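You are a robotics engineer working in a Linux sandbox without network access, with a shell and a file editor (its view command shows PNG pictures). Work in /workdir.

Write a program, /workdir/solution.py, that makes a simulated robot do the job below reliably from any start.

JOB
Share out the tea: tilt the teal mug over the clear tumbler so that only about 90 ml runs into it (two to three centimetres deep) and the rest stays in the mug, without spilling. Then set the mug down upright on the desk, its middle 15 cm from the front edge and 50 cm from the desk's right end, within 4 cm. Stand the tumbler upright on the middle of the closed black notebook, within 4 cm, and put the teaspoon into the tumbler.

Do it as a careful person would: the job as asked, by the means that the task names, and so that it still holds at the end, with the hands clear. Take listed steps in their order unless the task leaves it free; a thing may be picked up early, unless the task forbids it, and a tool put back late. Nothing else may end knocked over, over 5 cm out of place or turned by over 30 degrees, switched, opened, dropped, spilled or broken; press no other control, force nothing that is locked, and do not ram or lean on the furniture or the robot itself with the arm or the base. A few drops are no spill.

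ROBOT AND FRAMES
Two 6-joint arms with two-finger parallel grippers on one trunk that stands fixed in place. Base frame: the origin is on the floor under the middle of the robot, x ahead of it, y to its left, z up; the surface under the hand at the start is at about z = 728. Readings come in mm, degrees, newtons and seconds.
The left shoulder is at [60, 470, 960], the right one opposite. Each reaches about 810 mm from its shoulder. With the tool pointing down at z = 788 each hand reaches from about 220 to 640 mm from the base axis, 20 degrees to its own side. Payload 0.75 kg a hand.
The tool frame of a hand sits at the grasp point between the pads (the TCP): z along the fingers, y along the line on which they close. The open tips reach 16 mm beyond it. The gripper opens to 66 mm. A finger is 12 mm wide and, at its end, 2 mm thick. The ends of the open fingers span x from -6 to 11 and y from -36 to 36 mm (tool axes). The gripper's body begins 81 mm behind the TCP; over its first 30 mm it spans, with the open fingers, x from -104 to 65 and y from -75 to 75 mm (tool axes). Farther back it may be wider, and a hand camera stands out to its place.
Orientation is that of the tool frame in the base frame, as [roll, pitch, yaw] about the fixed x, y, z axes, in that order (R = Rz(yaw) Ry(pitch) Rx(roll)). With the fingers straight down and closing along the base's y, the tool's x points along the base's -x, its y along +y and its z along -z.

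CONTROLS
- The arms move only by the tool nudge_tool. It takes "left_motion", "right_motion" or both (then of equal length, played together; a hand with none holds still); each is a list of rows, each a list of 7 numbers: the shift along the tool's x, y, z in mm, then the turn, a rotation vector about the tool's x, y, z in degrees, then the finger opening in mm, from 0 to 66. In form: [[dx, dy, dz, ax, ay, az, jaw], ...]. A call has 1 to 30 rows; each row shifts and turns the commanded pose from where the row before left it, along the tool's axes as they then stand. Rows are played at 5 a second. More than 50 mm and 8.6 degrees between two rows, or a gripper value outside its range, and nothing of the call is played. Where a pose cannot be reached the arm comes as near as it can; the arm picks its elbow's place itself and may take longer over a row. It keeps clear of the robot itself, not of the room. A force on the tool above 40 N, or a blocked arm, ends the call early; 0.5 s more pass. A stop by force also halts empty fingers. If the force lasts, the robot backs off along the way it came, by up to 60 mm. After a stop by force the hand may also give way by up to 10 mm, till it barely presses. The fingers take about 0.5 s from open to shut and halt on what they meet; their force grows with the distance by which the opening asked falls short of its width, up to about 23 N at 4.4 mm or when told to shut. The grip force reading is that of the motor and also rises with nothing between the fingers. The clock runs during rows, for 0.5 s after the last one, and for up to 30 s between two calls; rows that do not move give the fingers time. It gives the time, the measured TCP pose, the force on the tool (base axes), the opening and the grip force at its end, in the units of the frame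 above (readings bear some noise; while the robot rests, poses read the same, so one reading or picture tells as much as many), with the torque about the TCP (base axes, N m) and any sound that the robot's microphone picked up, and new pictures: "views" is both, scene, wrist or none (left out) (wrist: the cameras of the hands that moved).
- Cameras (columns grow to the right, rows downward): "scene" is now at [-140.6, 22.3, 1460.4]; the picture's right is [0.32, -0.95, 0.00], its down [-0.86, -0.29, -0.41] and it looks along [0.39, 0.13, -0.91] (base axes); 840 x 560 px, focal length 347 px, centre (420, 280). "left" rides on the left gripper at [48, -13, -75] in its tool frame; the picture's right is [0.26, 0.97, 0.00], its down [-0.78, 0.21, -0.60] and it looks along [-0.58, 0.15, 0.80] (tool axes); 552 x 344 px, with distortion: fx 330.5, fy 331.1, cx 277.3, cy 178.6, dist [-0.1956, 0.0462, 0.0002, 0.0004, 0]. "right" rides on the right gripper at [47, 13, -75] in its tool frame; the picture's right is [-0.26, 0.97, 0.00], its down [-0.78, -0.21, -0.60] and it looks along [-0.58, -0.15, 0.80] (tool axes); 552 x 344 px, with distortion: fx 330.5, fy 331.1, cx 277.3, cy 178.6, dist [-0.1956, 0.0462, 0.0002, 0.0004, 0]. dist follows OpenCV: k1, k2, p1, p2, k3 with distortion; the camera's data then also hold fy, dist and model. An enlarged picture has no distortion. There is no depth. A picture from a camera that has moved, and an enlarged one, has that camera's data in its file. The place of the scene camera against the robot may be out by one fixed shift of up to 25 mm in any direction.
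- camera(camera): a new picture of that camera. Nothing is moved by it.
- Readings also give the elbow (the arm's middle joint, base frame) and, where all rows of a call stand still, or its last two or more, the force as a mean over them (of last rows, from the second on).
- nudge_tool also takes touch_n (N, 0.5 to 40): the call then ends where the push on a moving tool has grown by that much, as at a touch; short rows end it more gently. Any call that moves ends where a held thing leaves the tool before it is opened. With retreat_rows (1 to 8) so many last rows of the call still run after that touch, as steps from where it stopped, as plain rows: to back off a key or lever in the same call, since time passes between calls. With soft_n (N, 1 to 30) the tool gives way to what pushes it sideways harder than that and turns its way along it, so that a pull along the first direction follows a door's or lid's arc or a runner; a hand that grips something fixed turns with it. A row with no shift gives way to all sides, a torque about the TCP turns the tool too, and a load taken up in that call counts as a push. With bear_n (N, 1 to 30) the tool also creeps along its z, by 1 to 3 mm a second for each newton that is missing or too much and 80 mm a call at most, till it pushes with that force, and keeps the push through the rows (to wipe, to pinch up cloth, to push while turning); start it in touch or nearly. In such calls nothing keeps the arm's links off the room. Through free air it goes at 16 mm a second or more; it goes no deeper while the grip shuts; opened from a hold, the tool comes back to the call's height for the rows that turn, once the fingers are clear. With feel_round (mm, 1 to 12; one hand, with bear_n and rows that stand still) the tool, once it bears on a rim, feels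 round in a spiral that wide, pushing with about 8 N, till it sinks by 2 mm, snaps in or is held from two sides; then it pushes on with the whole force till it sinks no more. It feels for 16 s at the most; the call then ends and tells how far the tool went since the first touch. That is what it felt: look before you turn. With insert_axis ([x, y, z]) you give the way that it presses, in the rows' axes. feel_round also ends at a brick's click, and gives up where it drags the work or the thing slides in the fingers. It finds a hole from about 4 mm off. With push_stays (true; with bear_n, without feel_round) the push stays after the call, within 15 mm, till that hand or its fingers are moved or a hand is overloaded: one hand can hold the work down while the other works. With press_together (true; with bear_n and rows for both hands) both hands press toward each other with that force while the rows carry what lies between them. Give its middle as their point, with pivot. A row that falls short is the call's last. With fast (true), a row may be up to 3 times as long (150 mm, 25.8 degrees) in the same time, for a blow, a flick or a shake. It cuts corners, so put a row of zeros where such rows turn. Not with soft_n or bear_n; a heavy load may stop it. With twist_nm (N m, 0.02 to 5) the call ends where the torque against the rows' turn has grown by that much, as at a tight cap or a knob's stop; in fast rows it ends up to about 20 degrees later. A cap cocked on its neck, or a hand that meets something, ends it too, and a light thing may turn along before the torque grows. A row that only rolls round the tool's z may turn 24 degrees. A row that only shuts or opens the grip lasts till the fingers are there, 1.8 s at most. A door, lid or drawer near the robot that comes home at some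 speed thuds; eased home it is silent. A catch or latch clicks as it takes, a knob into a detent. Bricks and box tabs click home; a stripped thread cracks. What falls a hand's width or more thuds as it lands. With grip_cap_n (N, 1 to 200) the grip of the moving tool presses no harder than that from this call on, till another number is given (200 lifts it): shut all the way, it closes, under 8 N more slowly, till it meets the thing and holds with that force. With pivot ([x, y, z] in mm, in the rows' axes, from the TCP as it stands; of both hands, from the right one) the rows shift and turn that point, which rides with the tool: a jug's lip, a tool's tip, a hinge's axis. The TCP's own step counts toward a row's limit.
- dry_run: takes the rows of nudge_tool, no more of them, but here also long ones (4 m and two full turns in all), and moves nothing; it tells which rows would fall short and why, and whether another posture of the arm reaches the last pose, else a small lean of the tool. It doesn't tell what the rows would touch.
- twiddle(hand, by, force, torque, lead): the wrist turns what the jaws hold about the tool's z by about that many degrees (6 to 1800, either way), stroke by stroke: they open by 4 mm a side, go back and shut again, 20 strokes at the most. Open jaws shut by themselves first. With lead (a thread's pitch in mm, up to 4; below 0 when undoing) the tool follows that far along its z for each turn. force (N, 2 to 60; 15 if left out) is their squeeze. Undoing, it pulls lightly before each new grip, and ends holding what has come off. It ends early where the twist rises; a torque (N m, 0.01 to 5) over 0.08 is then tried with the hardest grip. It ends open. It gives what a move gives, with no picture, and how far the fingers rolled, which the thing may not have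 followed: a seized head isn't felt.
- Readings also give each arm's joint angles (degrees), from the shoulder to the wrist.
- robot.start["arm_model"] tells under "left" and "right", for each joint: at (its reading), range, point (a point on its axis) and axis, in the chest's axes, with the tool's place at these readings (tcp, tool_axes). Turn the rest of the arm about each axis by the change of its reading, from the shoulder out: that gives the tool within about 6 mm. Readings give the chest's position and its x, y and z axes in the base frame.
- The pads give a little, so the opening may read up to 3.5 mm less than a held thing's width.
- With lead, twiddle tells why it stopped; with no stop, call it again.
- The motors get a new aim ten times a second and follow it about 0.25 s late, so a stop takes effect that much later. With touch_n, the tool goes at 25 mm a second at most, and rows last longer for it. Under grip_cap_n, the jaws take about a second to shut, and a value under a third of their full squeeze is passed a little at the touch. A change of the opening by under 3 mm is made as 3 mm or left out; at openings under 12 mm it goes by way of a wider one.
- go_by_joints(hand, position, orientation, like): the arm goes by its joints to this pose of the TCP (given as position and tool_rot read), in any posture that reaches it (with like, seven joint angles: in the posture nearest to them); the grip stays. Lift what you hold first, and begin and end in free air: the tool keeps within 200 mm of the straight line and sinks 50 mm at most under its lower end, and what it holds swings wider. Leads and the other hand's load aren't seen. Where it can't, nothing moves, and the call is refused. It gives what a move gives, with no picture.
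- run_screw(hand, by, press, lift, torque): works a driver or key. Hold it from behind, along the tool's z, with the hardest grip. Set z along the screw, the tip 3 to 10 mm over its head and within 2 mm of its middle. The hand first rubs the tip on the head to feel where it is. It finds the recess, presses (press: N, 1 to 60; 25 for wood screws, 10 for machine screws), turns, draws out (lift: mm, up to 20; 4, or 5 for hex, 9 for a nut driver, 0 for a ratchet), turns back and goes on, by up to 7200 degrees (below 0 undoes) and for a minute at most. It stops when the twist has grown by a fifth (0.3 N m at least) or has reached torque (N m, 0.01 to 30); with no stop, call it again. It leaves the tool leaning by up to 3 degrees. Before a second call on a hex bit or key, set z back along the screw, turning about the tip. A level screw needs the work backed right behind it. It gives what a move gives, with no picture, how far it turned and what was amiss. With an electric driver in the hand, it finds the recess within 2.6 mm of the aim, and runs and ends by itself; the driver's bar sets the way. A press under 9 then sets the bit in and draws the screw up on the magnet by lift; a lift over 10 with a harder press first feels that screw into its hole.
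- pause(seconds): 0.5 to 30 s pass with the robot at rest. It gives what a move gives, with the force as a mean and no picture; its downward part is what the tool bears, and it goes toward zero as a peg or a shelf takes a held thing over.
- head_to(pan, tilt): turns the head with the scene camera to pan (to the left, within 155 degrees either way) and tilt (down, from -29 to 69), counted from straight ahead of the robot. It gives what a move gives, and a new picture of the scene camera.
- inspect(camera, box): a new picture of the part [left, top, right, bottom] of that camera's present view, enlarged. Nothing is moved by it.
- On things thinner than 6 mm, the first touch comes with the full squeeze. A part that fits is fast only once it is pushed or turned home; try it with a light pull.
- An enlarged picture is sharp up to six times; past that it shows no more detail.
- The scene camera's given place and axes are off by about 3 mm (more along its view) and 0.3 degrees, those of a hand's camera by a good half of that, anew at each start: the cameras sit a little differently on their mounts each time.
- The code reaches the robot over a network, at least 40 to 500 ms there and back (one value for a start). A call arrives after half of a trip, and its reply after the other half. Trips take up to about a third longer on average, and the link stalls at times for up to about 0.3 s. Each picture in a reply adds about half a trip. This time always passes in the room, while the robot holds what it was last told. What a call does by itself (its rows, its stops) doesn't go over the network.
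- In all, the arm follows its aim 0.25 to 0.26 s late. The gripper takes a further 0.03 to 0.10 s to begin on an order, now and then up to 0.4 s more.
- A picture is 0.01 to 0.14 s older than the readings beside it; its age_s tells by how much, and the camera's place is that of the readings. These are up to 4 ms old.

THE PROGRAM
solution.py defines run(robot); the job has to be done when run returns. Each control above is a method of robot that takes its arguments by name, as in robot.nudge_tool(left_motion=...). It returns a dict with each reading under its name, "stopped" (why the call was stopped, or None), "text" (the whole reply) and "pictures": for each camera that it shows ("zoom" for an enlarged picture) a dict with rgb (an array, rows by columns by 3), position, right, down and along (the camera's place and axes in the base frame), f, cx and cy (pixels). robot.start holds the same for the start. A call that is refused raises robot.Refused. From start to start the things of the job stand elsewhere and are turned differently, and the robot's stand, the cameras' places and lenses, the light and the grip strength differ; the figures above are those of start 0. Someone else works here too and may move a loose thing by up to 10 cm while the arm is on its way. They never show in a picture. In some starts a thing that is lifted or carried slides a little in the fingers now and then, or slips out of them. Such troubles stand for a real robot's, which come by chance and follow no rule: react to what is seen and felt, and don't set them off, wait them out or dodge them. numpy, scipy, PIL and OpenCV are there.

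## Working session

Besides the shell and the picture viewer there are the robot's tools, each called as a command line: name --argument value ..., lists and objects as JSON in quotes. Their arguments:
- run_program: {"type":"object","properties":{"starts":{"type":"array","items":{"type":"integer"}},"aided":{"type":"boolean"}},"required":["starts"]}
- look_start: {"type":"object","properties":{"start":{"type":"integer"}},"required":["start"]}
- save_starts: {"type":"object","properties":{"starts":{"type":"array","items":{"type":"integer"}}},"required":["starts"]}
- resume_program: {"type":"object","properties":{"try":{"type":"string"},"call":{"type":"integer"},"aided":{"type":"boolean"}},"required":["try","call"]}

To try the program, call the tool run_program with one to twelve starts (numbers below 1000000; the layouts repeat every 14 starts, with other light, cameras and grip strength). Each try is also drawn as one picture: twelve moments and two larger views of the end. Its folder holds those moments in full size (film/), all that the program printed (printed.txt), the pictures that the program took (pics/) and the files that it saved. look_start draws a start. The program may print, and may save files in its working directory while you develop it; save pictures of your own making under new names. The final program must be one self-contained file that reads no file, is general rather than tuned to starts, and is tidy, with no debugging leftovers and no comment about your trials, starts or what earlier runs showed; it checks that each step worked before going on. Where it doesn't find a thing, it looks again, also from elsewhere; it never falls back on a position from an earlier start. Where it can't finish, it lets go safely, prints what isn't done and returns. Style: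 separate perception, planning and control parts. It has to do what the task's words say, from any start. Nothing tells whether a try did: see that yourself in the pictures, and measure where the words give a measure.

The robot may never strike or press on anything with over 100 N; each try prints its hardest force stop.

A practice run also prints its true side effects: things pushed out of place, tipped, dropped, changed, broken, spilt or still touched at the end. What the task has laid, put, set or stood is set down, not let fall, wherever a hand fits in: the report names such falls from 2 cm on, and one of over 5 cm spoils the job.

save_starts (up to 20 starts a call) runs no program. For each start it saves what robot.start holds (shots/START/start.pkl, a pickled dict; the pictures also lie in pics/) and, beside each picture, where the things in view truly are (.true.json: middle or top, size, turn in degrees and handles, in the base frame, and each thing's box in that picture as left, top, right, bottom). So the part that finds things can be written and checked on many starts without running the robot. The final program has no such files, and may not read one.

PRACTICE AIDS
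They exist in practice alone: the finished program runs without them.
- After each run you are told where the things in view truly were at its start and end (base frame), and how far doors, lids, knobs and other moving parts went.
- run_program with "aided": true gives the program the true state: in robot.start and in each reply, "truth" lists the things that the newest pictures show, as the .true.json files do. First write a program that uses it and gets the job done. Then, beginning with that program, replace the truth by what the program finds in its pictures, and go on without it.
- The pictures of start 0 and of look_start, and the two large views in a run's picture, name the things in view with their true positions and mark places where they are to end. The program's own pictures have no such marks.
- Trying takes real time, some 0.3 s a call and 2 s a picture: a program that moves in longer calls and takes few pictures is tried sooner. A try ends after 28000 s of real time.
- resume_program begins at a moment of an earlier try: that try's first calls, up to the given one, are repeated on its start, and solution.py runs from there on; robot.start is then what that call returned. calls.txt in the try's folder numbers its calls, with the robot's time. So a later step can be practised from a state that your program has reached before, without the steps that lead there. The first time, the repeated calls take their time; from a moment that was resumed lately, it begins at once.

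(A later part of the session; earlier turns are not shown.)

```bash
cd /workdir/dev; cat src/d_plan.py src/e_arm.py
```

```text
# ======================================================================================
# Planning: the arms' kinematics and free room
# ======================================================================================

SHOULDERS = {"left": np.array([60.0, 470.0, 960.0]), "right": np.array([60.0, -470.0, 960.0])}
UPPER_ARM, FOREARM, WRIST_TO_TCP, ELBOW_SET = 305.9, 300.0, 200.0, 11.3
JOINT_LOW = np.array([-170.0, -100.0, 18.0, -172.0, -102.0, -172.0])
JOINT_HIGH = np.array([170.0, 67.0, 165.0, 172.0, 122.0, 172.0])
STRETCHED = 48.0  # with the elbow straighter than this, the joints' friction alone reads as a force that stops the arm
HAND_BODY = np.array([*product((-104, -60, -20, 20, 65), (-75, -25, 25, 75), (-81, -111)),
                      *product((-45, 45), (-45, 45), (-160, -220))], float)
FINGER = np.array([[0, 0, 16], [12, 0, 16], [5, 50, -20], [0, 110, -10], [-8, 0, -65], [-8, 70, -65]], float)
FINGERS = np.array([*product([0], (-22, 22), (16, -20)), *product((-15, 15), (-40, 40), [-55])], float)
SHUT_FINGERS = np.array([*product((-4, 9), (-6, 6), [16]), *product((-22, 28), (-45, 45), [-81])], float)
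HOVER = 85.0  # a hand comes down to a thing from at least this far above
FREE_DEPTH = 420.0  # the monitor and the speakers stand farther from the desk's front edge


def about_z(degrees):
    c, s = np.cos(np.radians(degrees)), np.sin(np.radians(degrees))
    return np.array([[c, -s, 0], [s, c, 0], [0, 0, 1]])


def about_y(degrees):
    c, s = np.cos(np.radians(degrees)), np.sin(np.radians(degrees))
    return np.array([[c, 0, s], [0, 1, 0], [-s, 0, c]])


def compose(a, b):
    return Pose(a.position + a.axes @ b.position, a.axes @ b.axes)


def invert(pose):
    return Pose(-pose.axes.T @ pose.position, pose.axes.T)


def moved(pose, shift):
    return Pose(pose.position + shift, pose.axes)


def angle_between(a, b):
    return np.linalg.norm(turn_vector(b.axes @ a.axes.T))


def wrist_of(tool):
    return tool.position - WRIST_TO_TCP * tool.axes[:, 2]


def tool_pose(side, joints):
    base = about_z(joints[0])
    upper, fore = base @ about_y(joints[1] + ELBOW_SET), base @ about_y(joints[1] + joints[2])
    axes = fore @ about_z(joints[3]) @ about_y(joints[4]) @ about_z(joints[5])
    return Pose(SHOULDERS[side] + UPPER_ARM * upper[:, 2] + FOREARM * fore[:, 2] + WRIST_TO_TCP * axes[:, 2], axes)


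def joints_for(side, tool, near=(0, 0, 0, 0, 90, 0)):
    """The posture for a tool pose that is nearest to another, or None where there is none."""
    wrist = wrist_of(tool) - SHOULDERS[side]
    span = np.linalg.norm(wrist)
    bend = (span ** 2 - UPPER_ARM ** 2 - FOREARM ** 2) / (2 * UPPER_ARM * FOREARM)
    if abs(bend) >= 1:
        return None
    raised = np.arccos((UPPER_ARM ** 2 + span ** 2 - FOREARM ** 2) / (2 * UPPER_ARM * span))
    shoulder, elbow = np.degrees([np.arccos(wrist[2] / span) - raised, np.arccos(bend)])
    arm = [bearing(wrist), shoulder - ELBOW_SET, elbow + ELBOW_SET]
    m = (about_z(arm[0]) @ about_y(arm[1] + arm[2])).T @ tool.axes
    roll, pitch, spin = bearing(m[:, 2]), tilt_of(m[:, 2]), bearing(m[2] * [-1, 1, 1])
    joints = min(np.r_[arm, roll, pitch, spin], np.r_[arm, wrap(roll + 180), -pitch, wrap(spin + 180)],
                 key=lambda q: abs(wrap(q[3] - near[3])) + abs(q[4] - near[4]))
    return joints if (joints > JOINT_LOW).all() and (joints < JOINT_HIGH).all() else None


def strain(joints):
    """Grows from 0 as a posture nears a joint's end, the straight wrist or the stretched elbow."""
    room = np.minimum(joints - JOINT_LOW, JOINT_HIGH - joints) / [20, 10, 15, 20, 15, 15]
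    stretch = max(STRETCHED + 20 - joints[2], 0) / 20
    return float((np.maximum(1 - np.r_[room, abs(joints[4]) / 25], 0) ** 2).sum() + stretch ** 2)


class Room:
    """What a hand has to keep clear of: the desk, the platform, the desk's back and the vessels."""

    def __init__(self, front=None, vessels=()):
        self.front = front
        self.posts = [(vessel.rim, MUG_RADIUS) for vessel in vessels]
        self.posts += [(v.rim + (HANDLE_REACH - 16) * heading(v.handle) - 8 * UP, 16.0)
                       for v in vessels if v.handle is not None]

    def distance(self, points):
        """The least distance from these points to anything but the desk's top."""
        x, y, z = points.T
        distances = [np.max([x - PLATFORM_FRONT, np.abs(y) - PLATFORM_SIDE, z - PLATFORM_TOP], 0)]
        distances += [np.maximum(np.hypot(x - top[0], y - top[1]) - radius, z - top[2]) for top, radius in self.posts]
        if self.front is not None:
            distances.append(FREE_DEPTH + (points - self.front.point) @ heading(self.front.outward))
        return float(np.min(distances))

    def clearance(self, tool, fingers=True):
        body = tool.position + HAND_BODY @ tool.axes.T
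        tips = tool.position + FINGERS @ tool.axes.T
        headroom = body[:, 2].min() - DESK - NOTEBOOK_THICKNESS
        return min(self.distance(np.vstack([body, tips]) if fingers else body), headroom)

    def crowding(self, tool, fingers=True):
        """Grows from 0 as the hand comes near something; endless where it would touch."""
        clearance = self.clearance(tool, fingers)
        return np.inf if clearance < 2 else max(1 - clearance / 35, 0) ** 2


def track(side, tools, joints):
    """The postures that follow these tool poses on from a posture, or None."""
    path = [joints]
    for tool in tools:
        joints = joints_for(side, tool, joints)
        if joints is None or np.abs(joints - path[-1]).max() > 40:
            return None
        path.append(joints)


def straight(side, joints, target):
    start = tool_pose(side, joints)
    shift, twist = target.position - start.position, turn_vector(target.axes @ start.axes.T)
    tools = (Pose(start.position + t * shift, turn(t * twist) @ start.axes) for t in np.linspace(0, 1, 13)[1:])
    return track(side, tools, joints)


def swing(side, joints, target, room):
    """A way from posture to posture for the empty hand, arched as high as it needs to be."""
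    t = np.linspace(0, 1, 25)[:, None]
    paths = [joints + t * (target - joints) - arch * np.sin(np.pi * t) * [0, 1, 0, 0, 0, 0] for arch in (0, 6, 12, 20)]
    clearances = [min(room.clearance(tool_pose(side, q)) for q in path[1:-1]) for path in paths]
    return paths[int(np.argmax(np.minimum(clearances, 35)))]


def carry(side, joints, grip, target):
    """A way on which a held thing turns about the vertical and tilts as little and as late as it can."""
    start = compose(tool_pose(side, joints), invert(grip))
    first, last = bearing(start.axes[:, 0]), bearing(target.axes[:, 0])
    leaning = about_z(-first) @ start.axes
    tilting = turn_vector(about_z(-last) @ target.axes @ leaning.T)
    spin = wrap(last - first)
    lateness = (2, 1, 0.6) if tilt_of(target.axes[:, 2]) > tilt_of(start.axes[:, 2]) else (0.6, 1, 2)
    for angle, power in product((spin, spin - np.copysign(360, spin)), lateness):
        poses = (Pose(start.position + t * (target.position - start.position),
                      about_z(first + t * angle) @ turn(t ** power * tilting) @ leaning)
                 for t in np.linspace(0, 1, 31)[1:])
        path = track(side, (compose(pose, grip) for pose in poses), joints)
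        if path is not None and max(map(strain, path)) < max(strain(path[0]), strain(path[-1])) + 0.5:
            return path
    return None


def cheapest(options):
    """The feasible ones of (cost, choice) pairs, the cheapest first."""
    return sorted((option for option in options if np.isfinite(option[0])), key=lambda option: option[0])


def posture_cost(side, tool, room, rise, fingers=True):
    """How awkward it is to come down to a tool pose, and to leave it again by a rise."""
    high, low = joints_for(side, moved(tool, max(rise, HOVER) * UP)), joints_for(side, tool)
    if high is None or low is None or np.abs(high - low).max() > 60:
        return np.inf
    return max(strain(high), strain(low)) + room.crowding(tool, fingers)


# ======================================================================================
# Planning: grips, the pour and the places
# ======================================================================================
# A vessel's frame lies at the middle of its rim, with z along its axis and x toward the
# fingers. The spoon's frame lies under its middle, with x toward the bowl. A grip is the
# tool's pose in the frame of what it holds.

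Grasp = namedtuple("Grasp", "side frame grip")
DEEPEST_BITE, CARRY_GAP = 46.0, 30.0
SPOON_BITE = -35.0
MUG_RISE, TUMBLER_RISE, SPOON_RISE = TUMBLER_HEIGHT + CARRY_GAP, 56.0, 110.0


def upright(position, facing):
    return Pose(np.asarray(position, float), about_z(facing))


def lifted(grasp, rise):
    """The posture with the thing grasped and raised."""
    return joints_for(grasp.side, moved(compose(grasp.frame, grasp.grip), rise * UP))


def dry_bite(freeboard):
    """How deep the finger tips go into a vessel and stay out of its tea."""
    return min(freeboard - 7, DEEPEST_BITE)


def rim_grip(bite, lean, flip):
    """One finger inside the wall and one outside, the hand leaning along the rim, the wedge of the pad centred."""
    axes = about_z(90 * flip - 180) @ about_y(180 + lean)
    depth = bite - max(abs(lean) - FINGER_TAPER, 0) / 2
    edges = np.r_[0, depth * np.tan(np.radians([lean - FINGER_TAPER, lean + FINGER_TAPER]))]
    tip = np.array([MUG_RADIUS - 2, flip * (edges.min() + edges.max()) / 2, -depth])
    return Pose(tip - axes @ [FINGER_MIDDLE, 0, FINGER_TIP], axes)


def grip_of(vessel, tool):
    """The grip with which a tool at this pose holds this vessel."""
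    closing = tool.axes[:, 1] * np.sign(tool.axes[:, 1] @ (tool.position - vessel.rim))
    across = unit(np.cross(vessel.axis, closing))
    return compose(invert(Pose(vessel.rim, np.stack([np.cross(across, vessel.axis), across, vessel.axis], 1))), tool)


def rim_grasps(vessel, bite, room, rise):
    """The ways to take a vessel by its rim, the easiest first. Fingers that lean beyond their taper twist it askew."""
    beside_handle = np.array([-110, -90, -70, 70, 90, 110])
    facings = np.arange(0, 360, 15) if vessel.handle is None else vessel.handle + beside_handle
    options = []
    for side, flip, lean, facing in product(SHOULDERS, (1, -1), (0, -12, 12, -24, 24), facings):
        grasp = Grasp(side, upright(vessel.rim, facing), rim_grip(bite, lean, flip))
        in_view = flip == (1 if side == "right" else -1)
        cost = posture_cost(side, compose(grasp.frame, grasp.grip), room, rise)
        cost += (lean / (48 if lean > 0 else 36)) ** 2 + 2.5 * (abs(lean) > FINGER_TAPER) + 0.05 * (not in_view)
        options.append((cost, grasp))
    return cheapest(options)


def set_down_way(side, joints, grip, spots, room, rise):
    """Cost, frame and way for standing a held vessel at one of some frames, coming from a rise above."""
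    start = bearing(compose(tool_pose(side, joints), invert(grip)).axes[:, 0])
    options = cheapest((cost + posture_cost(side, compose(frame, grip), room, rise)
                        + 0.1 * abs(wrap(bearing(frame.axes[:, 0]) - start)) / 90, frame) for cost, frame in spots)
    for cost, frame in options[:6]:
        way = carry(side, joints, grip, moved(frame, rise * UP))
        if way is not None and straight(side, way[-1], compose(frame, grip)) is not None:
            return cost, frame, way
    return None


def mug_spots(goal, handle_offset, room):
    """Frames that put the mug, handle included, on its goal or as near to it as there is room."""
    shifts = [np.zeros(3), *(length * heading(way) for length in (20, 60) for way in range(0, 360, 45))]
    spots = []
    for facing, shift in product(np.arange(0, 360, 20), shifts):
        handle = heading(facing + handle_offset)
        rim = at_height(goal, DESK + MUG_HEIGHT) - (HANDLE_REACH - MUG_RADIUS) / 4 * handle + shift
        outline = np.vstack([circle(rim, UP, MUG_RADIUS, 12)[0], rim + HANDLE_REACH * handle]) - 50 * UP
        free = room.distance(outline)
        if free > 10:
            spots.append((np.linalg.norm(shift) / 20 + max(1 - free / 50, 0), upright(rim, facing)))
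    return sorted(spots, key=lambda spot: spot[0])[:40]


def any_facing(places):
    return [(cost, upright(place, facing)) for cost, place in places for facing in range(0, 360, 15)]


def relay_place(notebook, front):
    """Where the tumbler stands firm within reach of both hands: well on the notebook, or well off it on the desk."""
    places = np.array([*product(range(250, 460, 10), range(-120, 121, 10), [DESK])])
    along, across, _ = np.abs((places - notebook.centre) @ about_z(notebook.yaw)).T
    beside = np.maximum(along - NOTEBOOK_LENGTH / 2, across - NOTEBOOK_WIDTH / 2)
    inland = (front.point - places) @ heading(front.outward)
    margin = np.maximum(-beside - 4, np.minimum(beside, inland) - 20) - TUMBLER_FOOT
    reach = np.max([np.linalg.norm((places - shoulder)[:, :2], axis=1) for shoulder in SHOULDERS.values()], 0)
    best = np.where(margin > 0, reach - 2 * np.minimum(margin, 12), np.inf).argmin()
    return places[best] + (TUMBLER_HEIGHT + NOTEBOOK_THICKNESS * (beside[best] < 0)) * UP


def tumbler_spots(tumbler, notebook, front):
    """Frames that put the tumbler on the notebook's middle or, if one hand cannot, where the other takes it on."""
    middle, relay = notebook.centre + TUMBLER_HEIGHT * UP, relay_place(notebook, front)
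    nearer = [(0.4, middle + 12 * heading(bearing(shoulder - middle))) for shoulder in SHOULDERS.values()]
    return any_facing([(0.0, middle), *nearer] + [(1.0, relay)] * (gap(relay, tumbler.rim) > 40))


def transfer_grasps(vessel, bite, spots, room, rise):
    """The grasps with which one hand takes a vessel to one of some frames, the best first."""
    places, plans = {}, []
    for cost, grasp in rim_grasps(vessel, bite, room, rise):
        kind = (grasp.side, grasp.grip.axes.round(2).tobytes())
        if kind not in places:
            places[kind] = min((extra + posture_cost(grasp.side, compose(frame, grasp.grip), room, rise)
                                for extra, frame in spots), default=np.inf)
        plans.append((cost + places[kind], grasp))
    return [grasp for _, grasp in cheapest(plans)[:10]
            if set_down_way(grasp.side, lifted(grasp, rise), grasp.grip, spots, room, rise)]


def mug_holds(tilt):
    """How much tea stays in the mug at a tilt."""
    x = (np.arange(100) + 0.5) / 50 * MUG_BORE - MUG_BORE
    depth = np.maximum(MUG_DEPTH - (MUG_BORE - x) * np.tan(np.radians(tilt)), 0)
    return float((2 * np.sqrt(MUG_BORE ** 2 - x ** 2) * depth).mean() * 2 * MUG_BORE / 1000)


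def tilt_holding(volume):
    tilts = np.arange(89.0, 9.0, -1.0)
    return float(np.interp(volume, [mug_holds(tilt) for tilt in tilts], tilts))


def pour_frame(tumbler, facing, tilt, rise=0.0):
    """The mug's frame with its lip over the tumbler and its side just clear of the glass."""
    height = max(35 / np.tan(np.radians(tilt)) + 13, 24) + rise
    axes = about_z(facing) @ about_y(-tilt)
    return Pose(tumbler.rim + 4 * heading(facing) + height * UP + MUG_RADIUS * axes[:, 0], axes)


def ready_frame(tumbler, facing, tilt):
    """Like pour_frame, but with all of the mug above the glass."""
    frame = pour_frame(tumbler, facing, tilt)
    lowest = frame.position - MUG_RADIUS * frame.axes[:, 0] - MUG_HEIGHT * frame.axes[:, 2]
    return moved(frame, (tumbler.rim[2] + CARRY_GAP - lowest[2]) * UP)


def pour_tilts(start, end):
    """The tilt row by row: briskly past the first drops, a short hold, and quickly back."""
    forth = np.linspace(start, end, int(np.ceil((end - start) / 2.3)) + 1)[1:]
    return np.r_[forth, [end] * 5, np.linspace(end, start - 4, 7)[1:]]


def pour_way(side, joints, grip, tumbler, tilt, room, eye):
    """The side from which the held mug best pours, seen side-on from the eye, and the way there."""
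    sight = bearing(tumbler.rim - eye)
    options = []
    for facing in np.arange(0, 360, 10):
        frames = [ready_frame(tumbler, facing, tilt)]
        frames += [pour_frame(tumbler, facing, steeper) for steeper in np.linspace(tilt + 8, 92, 12)]
        tools = [compose(frame, grip) for frame in frames]
        first = joints_for(side, tools[0])
        path = None if first is None else track(side, tools, first)
        if path is not None:
            hurry = np.abs(np.diff(path[2:], axis=0)).max() / 20
            end_on = np.cos(np.radians(facing - sight)) ** 2
            cost = max(map(strain, path)) + max(map(room.crowding, tools)) + hurry + end_on
            options.append((cost, (facing, frames[0], first)))
    for cost, (facing, frame, first) in cheapest(options)[:4]:
        way = carry(side, joints, grip, frame)
        if way is not None and np.abs(way[-1] - first).max() < 1:
            return cost, facing, way
    return None


def pour_grasps(mug, bite, tumbler, goal, tilt, room, eye):
    """The grasps with which one hand takes the mug, pours from it and reaches its goal, the best first."""
    sides = [side for side, shoulder in SHOULDERS.items() if gap(goal, shoulder) < 620]
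    options = []
    for cost, grasp in [option for option in rim_grasps(mug, bite, room, MUG_RISE) if option[1].side in sides][:36]:
        way = pour_way(grasp.side, lifted(grasp, MUG_RISE), grasp.grip, tumbler, tilt, room, eye)
        if way:
            options.append((cost + way[0], grasp))
    return [grasp for _, grasp in cheapest(options)]


def spoon_grip(lean):
    """The finger tips on the desk at either edge of the handle, pointing toward the bowl by a lean."""
    axes = about_y(180 - lean)
    corner = FINGER_WIDTH * max(np.sin(np.radians(lean)), 0)
    return Pose(np.array([SPOON_BITE, 0, corner]) - FINGER_TIP * axes[:, 2], axes)


def spoon_frame(tumbler, facing, slope):
    """The spoon's frame where it stands in the tumbler, the bowl's tip just above the floor."""
    axes = about_z(facing) @ about_y(slope)
    above_floor = np.interp(slope, [54, 60], [11, 3])
    tip = tumbler.rim + (above_floor - TUMBLER_DEPTH) * UP + 0.55 * (90 - slope) * heading(facing)
    return Pose(tip - axes @ [SPOON_LENGTH / 2, 0, 8], axes)


def spoon_entry(tumbler, facing, slope):
    """The spoon's frame with the bowl's tip above the middle of the tumbler."""
    axes = spoon_frame(tumbler, facing, slope).axes
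    return Pose(tumbler.rim + CARRY_GAP * UP - axes @ [SPOON_LENGTH / 2 - 8, 0, 8], axes)


def rise_over_rim(tool, tumbler):
    """How much higher a hand has to stay so that its fingers, which widen toward it, pass well over the rim."""
    x, y, z = ((circle(tumbler.rim, UP, TUMBLER_RADIUS)[0] - tool.position) @ tool.axes).T
    needed = FINGER_WIDTH / 2 + (FINGER_TIP - z) * np.tan(np.radians(FINGER_TAPER)) + 6
    return float((needed - np.abs(x - FINGER_MIDDLE))[(np.abs(y) < 20) & (z < FINGER_TIP)].max(initial=0))


def sight_gap(eye, point, tool):
    """How far the line of sight to a point passes beside a hand's shut fingers and its body."""
    gaps = []
    for part in (SHUT_FINGERS, HAND_BODY):
        local = (tool.position + part @ tool.axes.T - eye) @ turn_onto(UP, unit(point - eye))
        outline = cv2.convexHull(np.float32(local[:, :2] / local[:, 2:] * np.linalg.norm(point - eye)))
        gaps.append(-cv2.pointPolygonTest(outline, (0, 0), True))
    return min(gaps)


def spoon_way(side, joints, grip, tumbler, room, eye):
    """Cost, facing, slope and way for bringing the held spoon over the tumbler, in sight of the eye."""
    options = []
    for facing, slope in product(np.arange(0, 360, 15), (54, 60, 68, 76)):
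        entry = spoon_entry(tumbler, facing, slope)
        high, low = compose(entry, grip), compose(spoon_frame(tumbler, facing, slope), grip)
        first = joints_for(side, high)
        path = None if first is None else straight(side, first, low)
        if path is not None:
            hiding = max((32 - sight_gap(eye, entry.position + entry.axes @ BOWL, high)) / 10, 0) ** 2
            cost = max(map(strain, path)) + room.crowding(low, False) + hiding + (76 - slope) / 80
            options.append((cost + rise_over_rim(low, tumbler) / 12, (facing, slope)))
    for cost, (facing, slope) in cheapest(options)[:12]:
        way = carry(side, joints, grip, spoon_entry(tumbler, facing, slope))
        if way is not None and straight(side, way[-1], compose(spoon_frame(tumbler, facing, slope), grip)) is not None:
            return cost, facing, slope, way
    return None


def spoon_grasps(spoon, tumbler, room, eye):
    """The grasps with which one hand takes the spoon and stands it in the tumbler, the best first."""
    grasps, options = [], []
    for side, lean, askew in product(SHOULDERS, (20, 10, 0, -10, -20, -25, -30), (0, -7, 7, -14, 14)):
        grasp = Grasp(side, upright(spoon.centre, spoon.yaw + askew), spoon_grip(lean))
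        cost = posture_cost(side, compose(grasp.frame, grasp.grip), room, SPOON_RISE)
        grasps.append((cost + abs(10 - lean) / 100 + (askew / 10) ** 2, grasp))
    for cost, grasp in cheapest(grasps)[:12]:
        way = spoon_way(grasp.side, lifted(grasp, SPOON_RISE), grasp.grip, tumbler, room, eye)
        if way:
            options.append((cost + way[0], grasp))
    return [grasp for _, grasp in cheapest(options)]


def looking_tool(side, camera, facing, room):
    """A posture with the fingers down and the hand's camera near a place, looking about this way."""
    tools = (Pose(camera - 75 * UP + 48 * heading(way), about_z(way) @ about_y(180))
             for way in facing + np.array([0, -20, 20, -40, 40]))
    postures = (joints_for(side, tool) for tool in tools if room.clearance(tool) > 20)
    return next((joints for joints in postures if joints is not None and strain(joints) < 0.5), None)


# ======================================================================================
# Control: arms and head
# ======================================================================================

class Mishap(Exception):
    """A step went wrong in a way that a fresh look and a new try may mend."""


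class Stall(Mishap):
    """The stretched arm was stopped by the friction of its own joints."""


def required(value, complaint):
    if value is None:
        raise Mishap(complaint)
    return value


def first_of(finds):
    return next((find for find in finds if find is not None), None)


class Arm:
    """Moves one arm through postures, making up for the sag and the friction of its joints."""

    FRICTION = np.array([0.15, 1.0, 0.4, 0.2, 0.15, 0.15])
    MIRROR = {"left": np.array([-1, 1, 1, -1, 1, -1]), "right": np.ones(6)}
    MOST_ROWS = 30

    def __init__(self, robot, side):
        self.robot, self.side = robot, side
        self._read(robot.start)
        self._rebase()
        self.sag = np.zeros(6)
        self.opening = float(np.clip(self.width, 0, 66))

    def _read(self, reply):
        self.joints = np.delete(reply[f"{self.side}_joint angles"], 2) * self.MIRROR[self.side]
        self.tool = Pose(np.array(reply[f"{self.side}_position"], float),
                         Rotation.from_euler("xyz", reply[f"{self.side}_tool_rot"], degrees=True).as_matrix())
        self.width, self.support = reply[f"{self.side}_width"], reply[f"{self.side}_force"][2]

    @property
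    def holds(self):
        """Whether something keeps the shut fingers apart."""
        return self.width > 0.7

    def _rebase(self):
        self.wanted, self.command, self.slack = self.joints, self.joints, np.zeros(6)

    def follow(self, postures, pressing=False):
        """Plays one posture per row. Unless the hand is pressing on something, its sag is learned."""
        rows, last = [], tool_pose(self.side, self.command)
        wanted, slack, command = self.wanted, self.slack, self.command
        for posture in postures:
            slack = np.clip(slack + (posture - wanted) / 0.15, -1, 1)
            wanted, command = posture, posture + self.sag + self.FRICTION * slack
            command[2] = max(command[2], ELBOW_SET + 5)
            pose = tool_pose(self.side, command)
            step = compose(invert(last), pose)
            rows.append([*step.position.tolist(), *turn_vector(step.axes).tolist(), self.opening])
            last = pose
        try:
            reply = self.robot.nudge_tool(**{f"{self.side}_motion": rows})
        except self.robot.Refused as refusal:
            raise Mishap(f"the {self.side} arm refused a move: {refusal}") from refusal
        self._read(reply)
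        self.wanted, self.slack, self.command = wanted, slack, command
        if reply["stopped"]:
            self._rebase()
            stalled = "force" in reply["stopped"] and self.joints[2] < STRETCHED + 7
            raise (Stall if stalled else Mishap)(f"the {self.side} arm was {reply['stopped'].split(';')[0]}")
        if not pressing:
            self.sag = np.clip(command - self.joints - self.FRICTION * slack, -5, 5)
            self.wanted = self.joints

    def _glide(self, path, pace):
        tools = [tool_pose(self.side, joints) for joints in path]
        steps = [max(np.linalg.norm(b.position - a.position) / pace, angle_between(a, b) / 5.5, change / 8, 1e-6)
                 for a, b, change in zip(tools, tools[1:], np.abs(np.diff(path, axis=0)).max(1))]
        progress = np.r_[0, np.cumsum(steps)]
        calls = int(np.ceil(1.5 * progress[-1] / (self.MOST_ROWS - 2)))
        t = np.linspace(0, 1, int(1.5 * progress[-1] / calls) + 2)[1:]
        for call in range(calls):
            marks = (call + np.r_[t * t * (3 - 2 * t), 1]) * progress[-1] / calls
            self.follow(np.stack([np.interp(marks, progress, angles) for angles in path.T], 1))

    def move(self, path, pace=30.0):
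        """Goes along a path of postures, easing in and out, at most pace millimetres a row."""
        for _ in range(5):
            try:
                return self._glide(path, pace)
            except Stall:
                passed = min(np.linalg.norm(path - self.joints, axis=1).argmin() + 1, len(path) - 1)
                path = np.vstack([self.joints, path[passed:]])
        raise Mishap(f"the {self.side} arm cannot get on")

    def go(self, posture, room):
        self.move(swing(self.side, self.joints, required(posture, "a place is out of reach"), room), pace=32)

    def reach(self, tool, pace=15.0, within=3.0):
        """Goes straight to a tool pose and makes good what is left of the way."""
        for _ in range(3):
            if np.linalg.norm(tool.position - self.tool.position) < within and angle_between(tool, self.tool) < 1.5:
                break
            self.move(required(straight(self.side, self.joints, tool), "a place is out of reach"), pace)

    def rise(self, height, pace=15.0):
        """Goes straight up as much of a height as the arm can."""
        paths = (straight(self.side, self.joints, moved(self.tool, share * height * UP)) for share in (1, 0.7, 0.4))
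        self.move(required(first_of(paths), "the arm cannot rise"), pace)

    def touch_down(self, most, support):
        """Lowers the hand in small steps until it falls behind its aim and this force bears it, then lets it rest."""
        start, usual = tool_pose(self.side, self.joints), 0.0
        for depth in np.arange(2.0, most + 7, 2.0):
            posture = required(joints_for(self.side, moved(start, -depth * UP), self.joints), "a place is out of reach")
            self.follow([(self.wanted + posture) / 2, posture], pressing=True)
            behind = self.tool.position[2] - (start.position[2] - depth) - usual
            if behind > 1 and self.support > support + 1.5 * max(3.2 - behind, 0):
                self.wanted, self.slack = self.joints, -0.5 * self.slack
                self.follow([self.wanted] * 2, pressing=True)
                return
            usual += 0.07 * behind
        raise Mishap("the hand met nothing where it should have")

    def set_fingers(self, opening, pressing=False):
        self.opening = opening
        self.follow([self.wanted] * 3, pressing)

    def look(self):
        """A picture from the hand's camera, with the fingers blocked out."""
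        view = View(self.robot.camera(camera=self.side)["pictures"][self.side])
        for sign in (-1, 1):
            finger = (FINGER + [0, self.width / 2, 0]) * [1, sign, 1]
            view.blocked |= view.silhouette(self.tool.position + finger @ self.tool.axes.T)
        return view


class Head:
    """The scene camera, with its place corrected by the platform that it sees."""

    def __init__(self, robot):
        self.robot = robot
        self.shift = self.whole = self.position = self.offset = None

    def turn(self, pan=0.0, tilt=66.0):
        picture = self.robot.head_to(pan=pan, tilt=tilt)["pictures"]["scene"]
        if self.shift is None:
            self.shift = required(camera_shift(View(picture)), "the platform's edges are not to be seen")
        shift = camera_shift(View(picture), self.shift, (20, 20, 0.5))
        self.whole = View(picture, self.shift if shift is None else shift)
        self.position = self.whole.position
        self.offset = self.position - picture["position"]
        return self.whole

    def zoom(self, place, span=0.0):
        """An enlarged picture of a place, at least a span wide."""
        size = np.array([self.whole.width, self.whole.height])
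        half = np.array([3, 2]) * np.clip(round(span * self.whole.scale(place) / 6), 24, size[1] // 4)
        centre = np.clip(self.whole.project(place).round(), half, size - half)
        box = [int(edge) for edge in (*(centre - half), *(centre + half))]
        return View(self.robot.inspect(camera="scene", box=box)["pictures"]["zoom"], self.offset)
```

```bash
cd /workdir/dev; sed -n 1,330p src/f_job.py
```

```text
# ======================================================================================
# Control: the job
# ======================================================================================

# What a hand holds, how it was taken, how it now sits in the fingers, and how far
# the arm's readings put it from where the head saw it.
Load = namedtuple("Load", "arm thing grasp grip drift")
RIMS = {"mug": white_rim, "tumbler": glass_rim}
PARKED = np.array([12.0, -23.0, 115.0, 0.0, 88.0, 0.0])
SEARCH_PLACES = np.array([[400, -170, DESK], [430, 270, DESK], [300, -520, DESK], [620, 50, DESK]])
SEARCH_AREA = (460, 620)
FRONT_BEVEL, END_BEVEL = 13.0, 7.0  # how far the desk's edges reach beyond where its top is seen to end
WIDE_OPEN, RIM_OPENING, SPOON_OPENING = 66.0, 40.0, 32.0
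EMPTY_TOUCH, LADEN_TOUCH = 10.0, 6.5  # upward forces beyond what friction gives a sinking hand, in newtons
CARRY_HEIGHTS = {"mug": 230.0, "tumbler": 160.0, "teaspoon": 200.0}
MOST_MISHAPS, MOST_SLIDE = 14, 14.0
CLINGING = 4.0  # tea above the lip that the first, short pour leaves in the mug


class Job:
    def __init__(self, robot):
        self.arms = {side: Arm(robot, side) for side in SHOULDERS}
        self.head = Head(robot)
        self.front = self.goal = self.mug = self.tumbler = self.notebook = self.load = None
        self.in_mug, self.in_tumbler = None, 0.0
        self.glimpse = self.without_spoon = None
        self.tries = Counter()

    # ---- looking

    def room(self, without=None):
        return Room(self.front, [v for v in (self.mug, self.tumbler) if v is not None and v is not without])

    def views(self, places, by_head):
        """Pictures of these places: from the head, then from a hand if the hands are free."""
        for place in places if by_head else ():
            yield self.head.zoom(place, 700), place
        for place in places if self.load is None else ():
            arm = min(self.arms.values(), key=lambda arm: gap(place, SHOULDERS[arm.side]))
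            facing = bearing(place - SHOULDERS[arm.side])
            posture = looking_tool(arm.side, at_height(place - 170 * heading(facing), DESK + 360), facing, self.room())
            if posture is not None:
                arm.opening = WIDE_OPEN
                arm.go(posture, self.room())
                view = arm.look()
                arm.go(PARKED, self.room())
                yield view, place

    def seek(self, name, finder, first=None, by_head=True):
        places = [*([] if first is None else [at_height(first, DESK)]), *SEARCH_PLACES]
        finds = (finder(*sight) for sight in self.views(places, by_head))
        return required(first_of(finds), f"the {name} is not to be found")

    def locate_mug(self):
        def finder(view, _):
            for place in teal_blobs(view, DESK + 45)[:3]:
                mug = find_mug(self.head.zoom(at_height(place, DESK + 50)), place)
                if mug:
                    return mug

        self.mug = self.seek("mug", finder, self.mug and self.mug.rim)

    def locate_tumbler(self):
        def finder(view, place):
            tumbler = find_tumbler(view, place, SEARCH_AREA, self.in_tumbler)
            return tumbler and self.see_tumbler(tumbler.rim)

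        last = self.tumbler and self.tumbler.rim
        seen = (self.tumbler and self.see_tumbler(last)) or self.see_tumbler_on_notebook()
        self.tumbler = seen or self.seek("tumbler", finder, last)

    def see_tumbler(self, near, least=0.4):
        """The tumbler if it stands near a place, on the desk or on the notebook."""
        if self.notebook and gap(near, self.notebook.centre) < 100:
            return self.see_tumbler_on_notebook()
        return find_tumbler(self.head.zoom(near - 25 * UP), near, (70, 70), self.in_tumbler, least)

    def see_tumbler_on_notebook(self):
        return self.notebook and find_tumbler_on(self.head.zoom(self.notebook.centre + 50 * UP), self.notebook)

    def locate_notebook(self):
        self.notebook = self.seek("notebook", lambda view, place: find_notebook(view, place, SEARCH_AREA),
                                  self.notebook.centre if self.notebook else SEARCH_PLACES[:2].mean(0))

    def locate_spoon(self):
        """The teaspoon about where a hand has glimpsed it, or else by a search; every third one leaves the head out."""
        glimpse, self.glimpse = self.glimpse, None
        if glimpse:
            return search_spoon(self.head.zoom(glimpse.centre, 700), glimpse.centre, (280, 280)) or glimpse
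        self.tries["search"] += 1
        return self.seek("teaspoon", lambda view, place: search_spoon(view, place, SEARCH_AREA), SEARCH_PLACES[1],
                         by_head=self.tries["search"] % 3 > 0)

    def locate_goal(self):
        """The mug's goal, from the desk's right end (by the head) and its front edge (by a hand)."""
        self.locate_mug()
        along = wood_grain(self.head.zoom(self.mug.rim, 700), self.mug.rim)
        stretch = self.mug.rim + 600 * heading(along) + 150 * heading(along + 90)
        ends = (find_edge(self.head.turn(pan, 52), self.mug.rim, stretch, (1000, 700), along, 60)
                for pan in (-45, -25, -60))
        end = first_of(ends)
        self.head.turn()
        end = required(end, "the desk's right end is not to be found")
        front = required(first_of(self.front_edges(end.outward - 90)), "the desk's front edge is not to be found")
        self.front = Edge(front.point + FRONT_BEVEL * heading(front.outward), end.outward - 90)
        normals = heading(np.array([self.front.outward, end.outward]))
        offsets = [self.front.point @ normals[0] - MUG_FROM_FRONT, end.point @ normals[1] + END_BEVEL - MUG_FROM_END]
        self.goal = at_height(np.linalg.solve(normals[:, :2], offsets), DESK)

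    def front_edges(self, outward):
        """What the right hand sees of the front edge, with the mug as its landmark, from place after place."""
        arm = self.arms["right"]
        arm.opening = WIDE_OPEN
        for back, left, height in ((70, 0, 300), (50, 70, 330), (100, -40, 280)):
            camera = at_height(self.mug.rim + about_z(outward) @ [-back, -left, 0], DESK + height)
            posture = looking_tool(arm.side, camera, outward, self.room())
            if posture is None:
                continue
            arm.go(posture, self.room())
            view = arm.look()
            mug = find_mug(self.head.zoom(self.mug.rim - 45 * UP), self.mug.rim)
            seen = mug and find_rim(view, mug, white_rim, 30)
            if seen:
                aim_by_landmark(view, wrist_of(arm.tool), seen.rim, mug.rim)
                view.blocked |= mug_silhouette(view, mug.rim)
                yield find_edge(view, mug.rim, mug.rim + 230 * heading(outward), (400, 400), outward, 0)

    # ---- taking and leaving things

    def park(self):
        for arm in self.arms.values():
            if np.abs(arm.joints - PARKED).max() > 5:
                if arm.tool.position[2] < DESK + 170:
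                    arm.rise(DESK + 190 - arm.tool.position[2])
                arm.go(PARKED, self.room())

    def choose(self, thing, grasps):
        """The best grasp; after every two tries at a thing, the next one."""
        if not grasps:
            raise Mishap(f"no hand can move the {thing} as it needs to")
        self.tries[thing] += 1
        return grasps[(self.tries[thing] - 1) // 2 % len(grasps)]

    def take_vessel(self, thing, vessel, grasps, rise):
        """Comes down over the rim under the hand's camera, grips the wall and lifts."""
        grasp = self.choose(thing, grasps)
        arm = self.arms[grasp.side]
        tool = compose(grasp.frame, grasp.grip)
        bite = FINGER_TIP - grasp.grip.position[2]
        arm.opening = RIM_OPENING
        arm.go(joints_for(arm.side, moved(tool, HOVER * UP)), self.room())
        seen = vessel
        for height, reach in ((bite + 8, 20), (bite - 24, 10), (0, 0)):
            seen = find_rim(arm.look(), seen, RIMS[thing], reach)
            if seen is None or np.linalg.norm(seen.rim - vessel.rim) > 35:
                raise Mishap("the rim is not where it was")
            arm.reach(moved(tool, seen.rim - vessel.rim + height * UP), pace=10)
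        if arm.tool.position[2] > (tool.position + seen.rim - vessel.rim)[2] + 6:
            raise Mishap("the fingers do not get down over the rim")
        arm.set_fingers(0.0)
        if not arm.holds or arm.width > 12:
            raise Mishap(f"the fingers closed to {arm.width:.0f} mm on the rim")
        self.load = Load(arm, thing, grasp, grasp.grip, seen.rim - vessel.rim)
        arm.reach(moved(arm.tool, rise * UP), pace=9, within=12)
        self.check_load()
        self.check_bite(self.load.grip)

    def take_spoon(self, spoon, grasps):
        """Comes down over the handle under the hand's camera, feels for the desk, grips and lifts."""
        grasp = self.choose("teaspoon", grasps)
        arm = self.arms[grasp.side]
        askew = bearing(grasp.frame.axes[:, 0]) - spoon.yaw
        arm.opening = WIDE_OPEN
        tool = compose(grasp.frame, grasp.grip)
        arm.go(joints_for(arm.side, moved(tool, tool.axes @ [25, 0, -70])), self.room())
        seen = spoon
        for height, opening in ((30, 50.0), (11, SPOON_OPENING)):
            view, last = arm.look(), seen
            seen = find_spoon(view, last.centre, (60, 60), last.yaw + np.arange(-12, 13, 3))
            if seen is None:
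                self.glimpse = search_spoon(view, last.centre, (240, 240))
                raise Mishap("the teaspoon is not where it was")
            arm.opening = opening
            arm.reach(moved(compose(upright(seen.centre, seen.yaw + askew), grasp.grip), height * UP), pace=10)
        arm.touch_down(25, EMPTY_TOUCH)
        arm.set_fingers(0.0, pressing=True)
        if not arm.holds or arm.width > SPOON_WIDTH + 1.5:
            raise Mishap(f"the fingers closed to {arm.width:.0f} mm on the teaspoon")
        self.load = Load(arm, "teaspoon", grasp, grasp.grip, seen.centre - spoon.centre)
        arm.rise(SPOON_RISE)
        self.check_load()

    def see_grip(self):
        """How the held mug sits in the fingers now."""
        arm = self.load.arm
        frame = compose(arm.tool, invert(self.load.grasp.grip))
        seen = find_gripped_mug(arm.look(), Vessel(frame.position, frame.axes[:, 2]), arm.tool)
        return grip_of(seen, arm.tool) if seen else self.load.grip

    def check_load(self):
        """Makes sure that the thing is still held, and notes how the mug sits in the fingers."""
        if not self.load.arm.holds:
            raise Mishap("what the hand held has slipped out")
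        if self.load.thing == "mug":
            self.load = self.load._replace(grip=self.see_grip())

    def sight_mug(self):
        """Corrects the held mug's grip and drift by what the head sees; tells whether it saw the mug."""
        arm, frame = self.load.arm, self.held_frame()
        guess = Vessel(frame.position - self.load.drift, frame.axes[:, 2])
        view = self.head.zoom(guess.rim - 45 * guess.axis)
        view.block_black()
        seen = find_held_mug(view, guess)
        if seen is None:
            return False
        twist = turn_onto(guess.axis, seen.axis)
        pivot = (wrist_of(arm.tool) + arm.tool.position) / 2
        frame = Pose(pivot + twist @ (frame.position - pivot), twist @ frame.axes)
        self.load = self.load._replace(grip=compose(invert(frame), arm.tool), drift=frame.position - seen.rim)
        return True

    def held_frame(self):
        """The load's frame by the arm's readings."""
        return compose(self.load.arm.tool, invert(self.load.grip))

    def tool_for(self, frame):
        """The tool pose that brings the load to a frame."""
        return moved(compose(frame, self.load.grip), self.load.drift)

    def stand(self, frame):
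        """Lowers the load onto a frame. The clear tumbler may have slid unseen, so its last way is felt for longer."""
        height = DEEPEST_BITE if self.load.thing == "tumbler" else 15
        self.load.arm.reach(moved(self.tool_for(frame), height * UP), pace=10, within=4)
        self.lower(height + 30)

    def lower(self, most):
        """Goes down until the load bears, lets go and rises."""
        arm = self.load.arm
        touch, opening = (LADEN_TOUCH, RIM_OPENING) if self.load.thing in RIMS else (EMPTY_TOUCH, SPOON_OPENING)
        arm.touch_down(most, touch)
        arm.set_fingers(opening)
        self.load = None
        arm.rise(HOVER)

    def carry_over(self, spots, room, rise):
        """Brings the held vessel above the best of some frames, and gives that frame."""
        arm = self.load.arm
        plan = set_down_way(arm.side, arm.joints, self.load.grip, spots, room, rise)
        _, frame, way = required(plan, f"the {self.load.thing}'s place is out of reach")
        arm.move(way, pace=21)
        self.check_load()
        return frame

    def stand_mug(self, place):
        room = self.room(self.mug)
        handle_offset = self.mug.handle - bearing(self.load.grasp.frame.axes[:, 0])
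        frame = self.carry_over(mug_spots(place, handle_offset, room), room, MUG_RISE)
        self.load.arm.reach(moved(self.tool_for(frame), 45 * UP), within=8)
        self.check_load()
        self.sight_mug()
        self.stand(frame)
        self.mug = Vessel(frame.position, UP, bearing(frame.axes[:, 0]) + handle_offset)

    def put_back(self):
        """Returns what a hand holds to where it was taken from."""
        self.check_load()
        arm, thing, origin = self.load.arm, self.load.thing, self.load.grasp.frame
        place = self.held_frame().position - self.load.drift
        if gap(place, origin.position) < 25:
            return self.stand(origin)
        with suppress(Mishap):
            arm.rise(max(DESK + CARRY_HEIGHTS[thing] - place[2], 1))
        if thing == "mug":
            self.stand_mug(origin.position)
        elif thing == "tumbler":
            self.stand(self.carry_over(any_facing([(0.0, origin.position)]), self.room(self.tumbler), TUMBLER_RISE))
        else:
            way = carry(arm.side, arm.joints, self.load.grip, moved(origin, SPOON_RISE * UP))
            arm.move(required(way, "there is no way back"), pace=20)
            self.check_load()
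            self.stand(origin)

    def recover(self):
        """Leaves the hands empty, open and out of the way."""
        if self.load and self.load.arm.holds:
            self.put_back()
        self.load = None
        for arm in self.arms.values():
            if arm.opening < SPOON_OPENING:
                arm.set_fingers(SPOON_OPENING)
        self.park()

    def give_up(self):
        """Ends with empty hands: what cannot be put back is lowered where it is."""
        with suppress(Mishap):
            self.recover()
        if self.load:
            with suppress(Mishap):
                self.lower(250)

    # ---- the steps

    def survey(self):
        self.head.turn()
        self.locate_goal()

    def share_tea(self):
        """Pours the tumbler's share and stands the mug on its goal."""
        self.locate_mug()
        self.locate_tumbler()
        if not self.in_tumbler:
            view = self.head.zoom(self.mug.rim - 45 * UP)
            self.in_mug = required(tea_in_mug(view, self.mug), "the tea in the mug is not to be seen")
        grasps = pour_grasps(self.mug, self.mug_bite(), self.tumbler, self.goal, self.ready_tilt(),
                             self.room(self.mug), self.head.position)
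        self.take_vessel("mug", self.mug, grasps, MUG_RISE)
        for _ in range(3):
            if not self.tea_is_shared():
                self.pour()
        self.stand_mug(self.goal)

    def mug_bite(self):
        return dry_bite(MUG_DEPTH - self.in_mug / MUG_SECTION)

    def ready_tilt(self):
        return min(tilt_holding(self.in_mug) - 20, 45)

    def pour(self):
        """Brings the mug's lip over the tumbler, tilts it as far as the rest allows, and measures the share."""
        arm, total = self.load.arm, self.in_mug + self.in_tumbler
```

```bash
cd /workdir/dev; sed -n 331,800p src/f_job.py
```

```text
        ready, start = self.ready_tilt(), tilt_holding(self.in_mug) - 9
        facing = self.bring_mug_over(ready)
        for rise in (15, 0, 0, 0, 0):
            if not self.sight_mug() or np.linalg.norm(self.load.drift) > 32:
                raise Mishap("the mug is not to be seen where the hand should have it")
            target = moved(self.tool_for(pour_frame(self.tumbler, facing, start)), rise * UP)
            if not rise and np.linalg.norm(target.position - arm.tool.position) < 3:
                break
            arm.reach(target, pace=8, within=2)
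        self.check_tumbler()
        self.check_bite(self.see_grip())
        end = min(tilt_holding(total - SHARE - (0 if self.in_tumbler else CLINGING)), 88)
        tools = [self.tool_for(pour_frame(self.tumbler, facing, tilt)) for tilt in pour_tilts(start, end)]
        postures = required(track(arm.side, tools, arm.joints), "there is no way to pour")[1:]
        self.in_mug, self.in_tumbler = total - SHARE, SHARE
        with suppress(Stall):
            arm.follow(postures)
        arm.reach(self.tool_for(ready_frame(self.tumbler, facing, ready)), pace=10, within=10)
        self.check_load()
        self.in_tumbler = tea_in_tumbler(self.head.zoom(self.tumbler.rim - 25 * UP), self.tumbler) or SHARE
        self.in_mug = total - self.in_tumbler
        print(f"The tumbler holds {self.in_tumbler:.0f} ml.")

    def bring_mug_over(self, tilt):
        """Carries the mug over the tumbler, following it if it is moved; gives the side that it pours from."""
        arm = self.load.arm
        for _ in range(3):
            tumbler, room = self.tumbler, self.room(self.mug)
            plan = pour_way(arm.side, arm.joints, self.load.grip, tumbler, tilt, room, self.head.position)
            _, facing, way = required(plan, "there is no way to pour")
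            arm.move(way, pace=22)
            self.check_load()
            self.check_bite(self.load.grip)
            self.locate_tumbler()
            if gap(self.tumbler.rim, tumbler.rim) < 15:
                return facing
        raise Mishap("the tumbler does not stay in its place")

    def move_mug(self):
        self.locate_tumbler()
        room = self.room(self.mug)
        grasps = transfer_grasps(self.mug, self.mug_bite(), mug_spots(self.goal, 90, room), room, MUG_RISE)
        self.take_vessel("mug", self.mug, grasps, MUG_RISE)
        self.stand_mug(self.goal)

    def move_tumbler(self):
        """Stands the tumbler on the notebook, following that if it is moved, or on the way there."""
        bite = dry_bite(TUMBLER_DEPTH - self.in_tumbler / TUMBLER_SECTION)
        spots, room = tumbler_spots(self.tumbler, self.notebook, self.front), self.room(self.tumbler)
        grasps = transfer_grasps(self.tumbler, bite, spots, room, TUMBLER_RISE)
        self.take_vessel("tumbler", self.tumbler, grasps, TUMBLER_RISE + NOTEBOOK_THICKNESS)
        for _ in range(3):
            last = self.notebook
            frame = self.carry_over(tumbler_spots(self.tumbler, last, self.front), room, TUMBLER_RISE)
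            self.notebook = find_notebook(self.head.zoom(last.centre, 700), last.centre, (240, 240), least=0.52) or last
            if gap(self.notebook.centre, last.centre) < 15:
                break
        self.stand(frame)
        self.tumbler = Vessel(frame.position)

    def put_spoon(self):
        spoon, tumbler, room = self.locate_spoon(), self.tumbler, self.room()
        before = self.head.zoom(tumbler.rim)
        self.take_spoon(spoon, spoon_grasps(spoon, tumbler, room, self.head.position))
        arm, self.without_spoon = self.load.arm, (before, tumbler)
        plan = spoon_way(arm.side, arm.joints, self.load.grip, tumbler, room, self.head.position)
        _, facing, slope, way = required(plan, "the tumbler is out of reach")
        arm.move(way, pace=25)
        self.check_load()
        self.check_tumbler()
        shift = find_held_spoon(self.head.zoom(tumbler.rim), before, self.held_frame(), arm.width < SPOON_WIDTH / 2)
        shift = required(shift, "the teaspoon is not to be seen in the hand")
        high, low = (compose(frame(tumbler, facing, slope), self.load.grip) for frame in (spoon_entry, spoon_frame))
        arm.reach(moved(high, -shift), pace=8)
        arm.reach(moved(low, rise_over_rim(low, tumbler) * UP - shift), pace=8)
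        arm.set_fingers(SPOON_OPENING)
        self.load = None
        arm.reach(moved(arm.tool, 20 * UP - 50 * arm.tool.axes[:, 2]), within=10)

    # ---- checks

    def check_bite(self, grip):
        if grip.position[2] > self.load.grasp.grip.position[2] + MOST_SLIDE:
            raise Mishap("the rim has slid too far in the fingers")

    def check_tumbler(self):
        """Makes sure that the tumbler, partly hidden by what hangs over it, is still in its place."""
        seen = self.see_tumbler(self.tumbler.rim, least=0.3)
        if seen is None or gap(seen.rim, self.tumbler.rim) > 8:
            raise Mishap("the tumbler is not where it was")

    def tea_is_shared(self):
        return self.in_tumbler > SHARE - 13

    def mug_is_placed(self):
        """Whether the mug is on its goal, or as near as the tumbler lets it come."""
        self.locate_mug()
        middle = self.mug.rim + (HANDLE_REACH - MUG_RADIUS) / 4 * heading(self.mug.handle)
        return gap(middle, self.goal) < (20 if gap(self.tumbler.rim, self.goal) > 130 else 90)

    def tumbler_is_placed(self):
        self.locate_notebook()
        self.locate_tumbler()
        return gap(self.tumbler.rim, self.notebook.centre) < 27

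    def spoon_is_placed(self):
        if self.without_spoon is None:
            return False
        return spoon_shows_in(self.head.zoom(self.tumbler.rim), self.tumbler, *self.without_spoon)


def run(robot):
    job = Job(robot)
    steps = [("finding the mug's place", lambda: job.goal is not None, job.survey),
             ("sharing the tea", job.tea_is_shared, job.share_tea),
             ("setting down the mug", job.mug_is_placed, job.move_mug),
             ("standing the tumbler on the notebook", job.tumbler_is_placed, job.move_tumbler),
             ("putting the teaspoon into the tumbler", job.spoon_is_placed, job.put_spoon)]
    reached = 0
    for _ in range(len(steps) + MOST_MISHAPS):
        try:
            job.recover()
            for reached, (_, is_done, step) in enumerate(steps):
                if not is_done():
                    step()
                    break
            else:
                print("The job is done.")
                return
        except (Mishap, robot.Refused) as mishap:
            print(f"While {steps[reached][0]}: {mishap}.")
    job.give_up()
    print("Not done:", ", ".join(name for name, _, _ in steps[reached:]))
```

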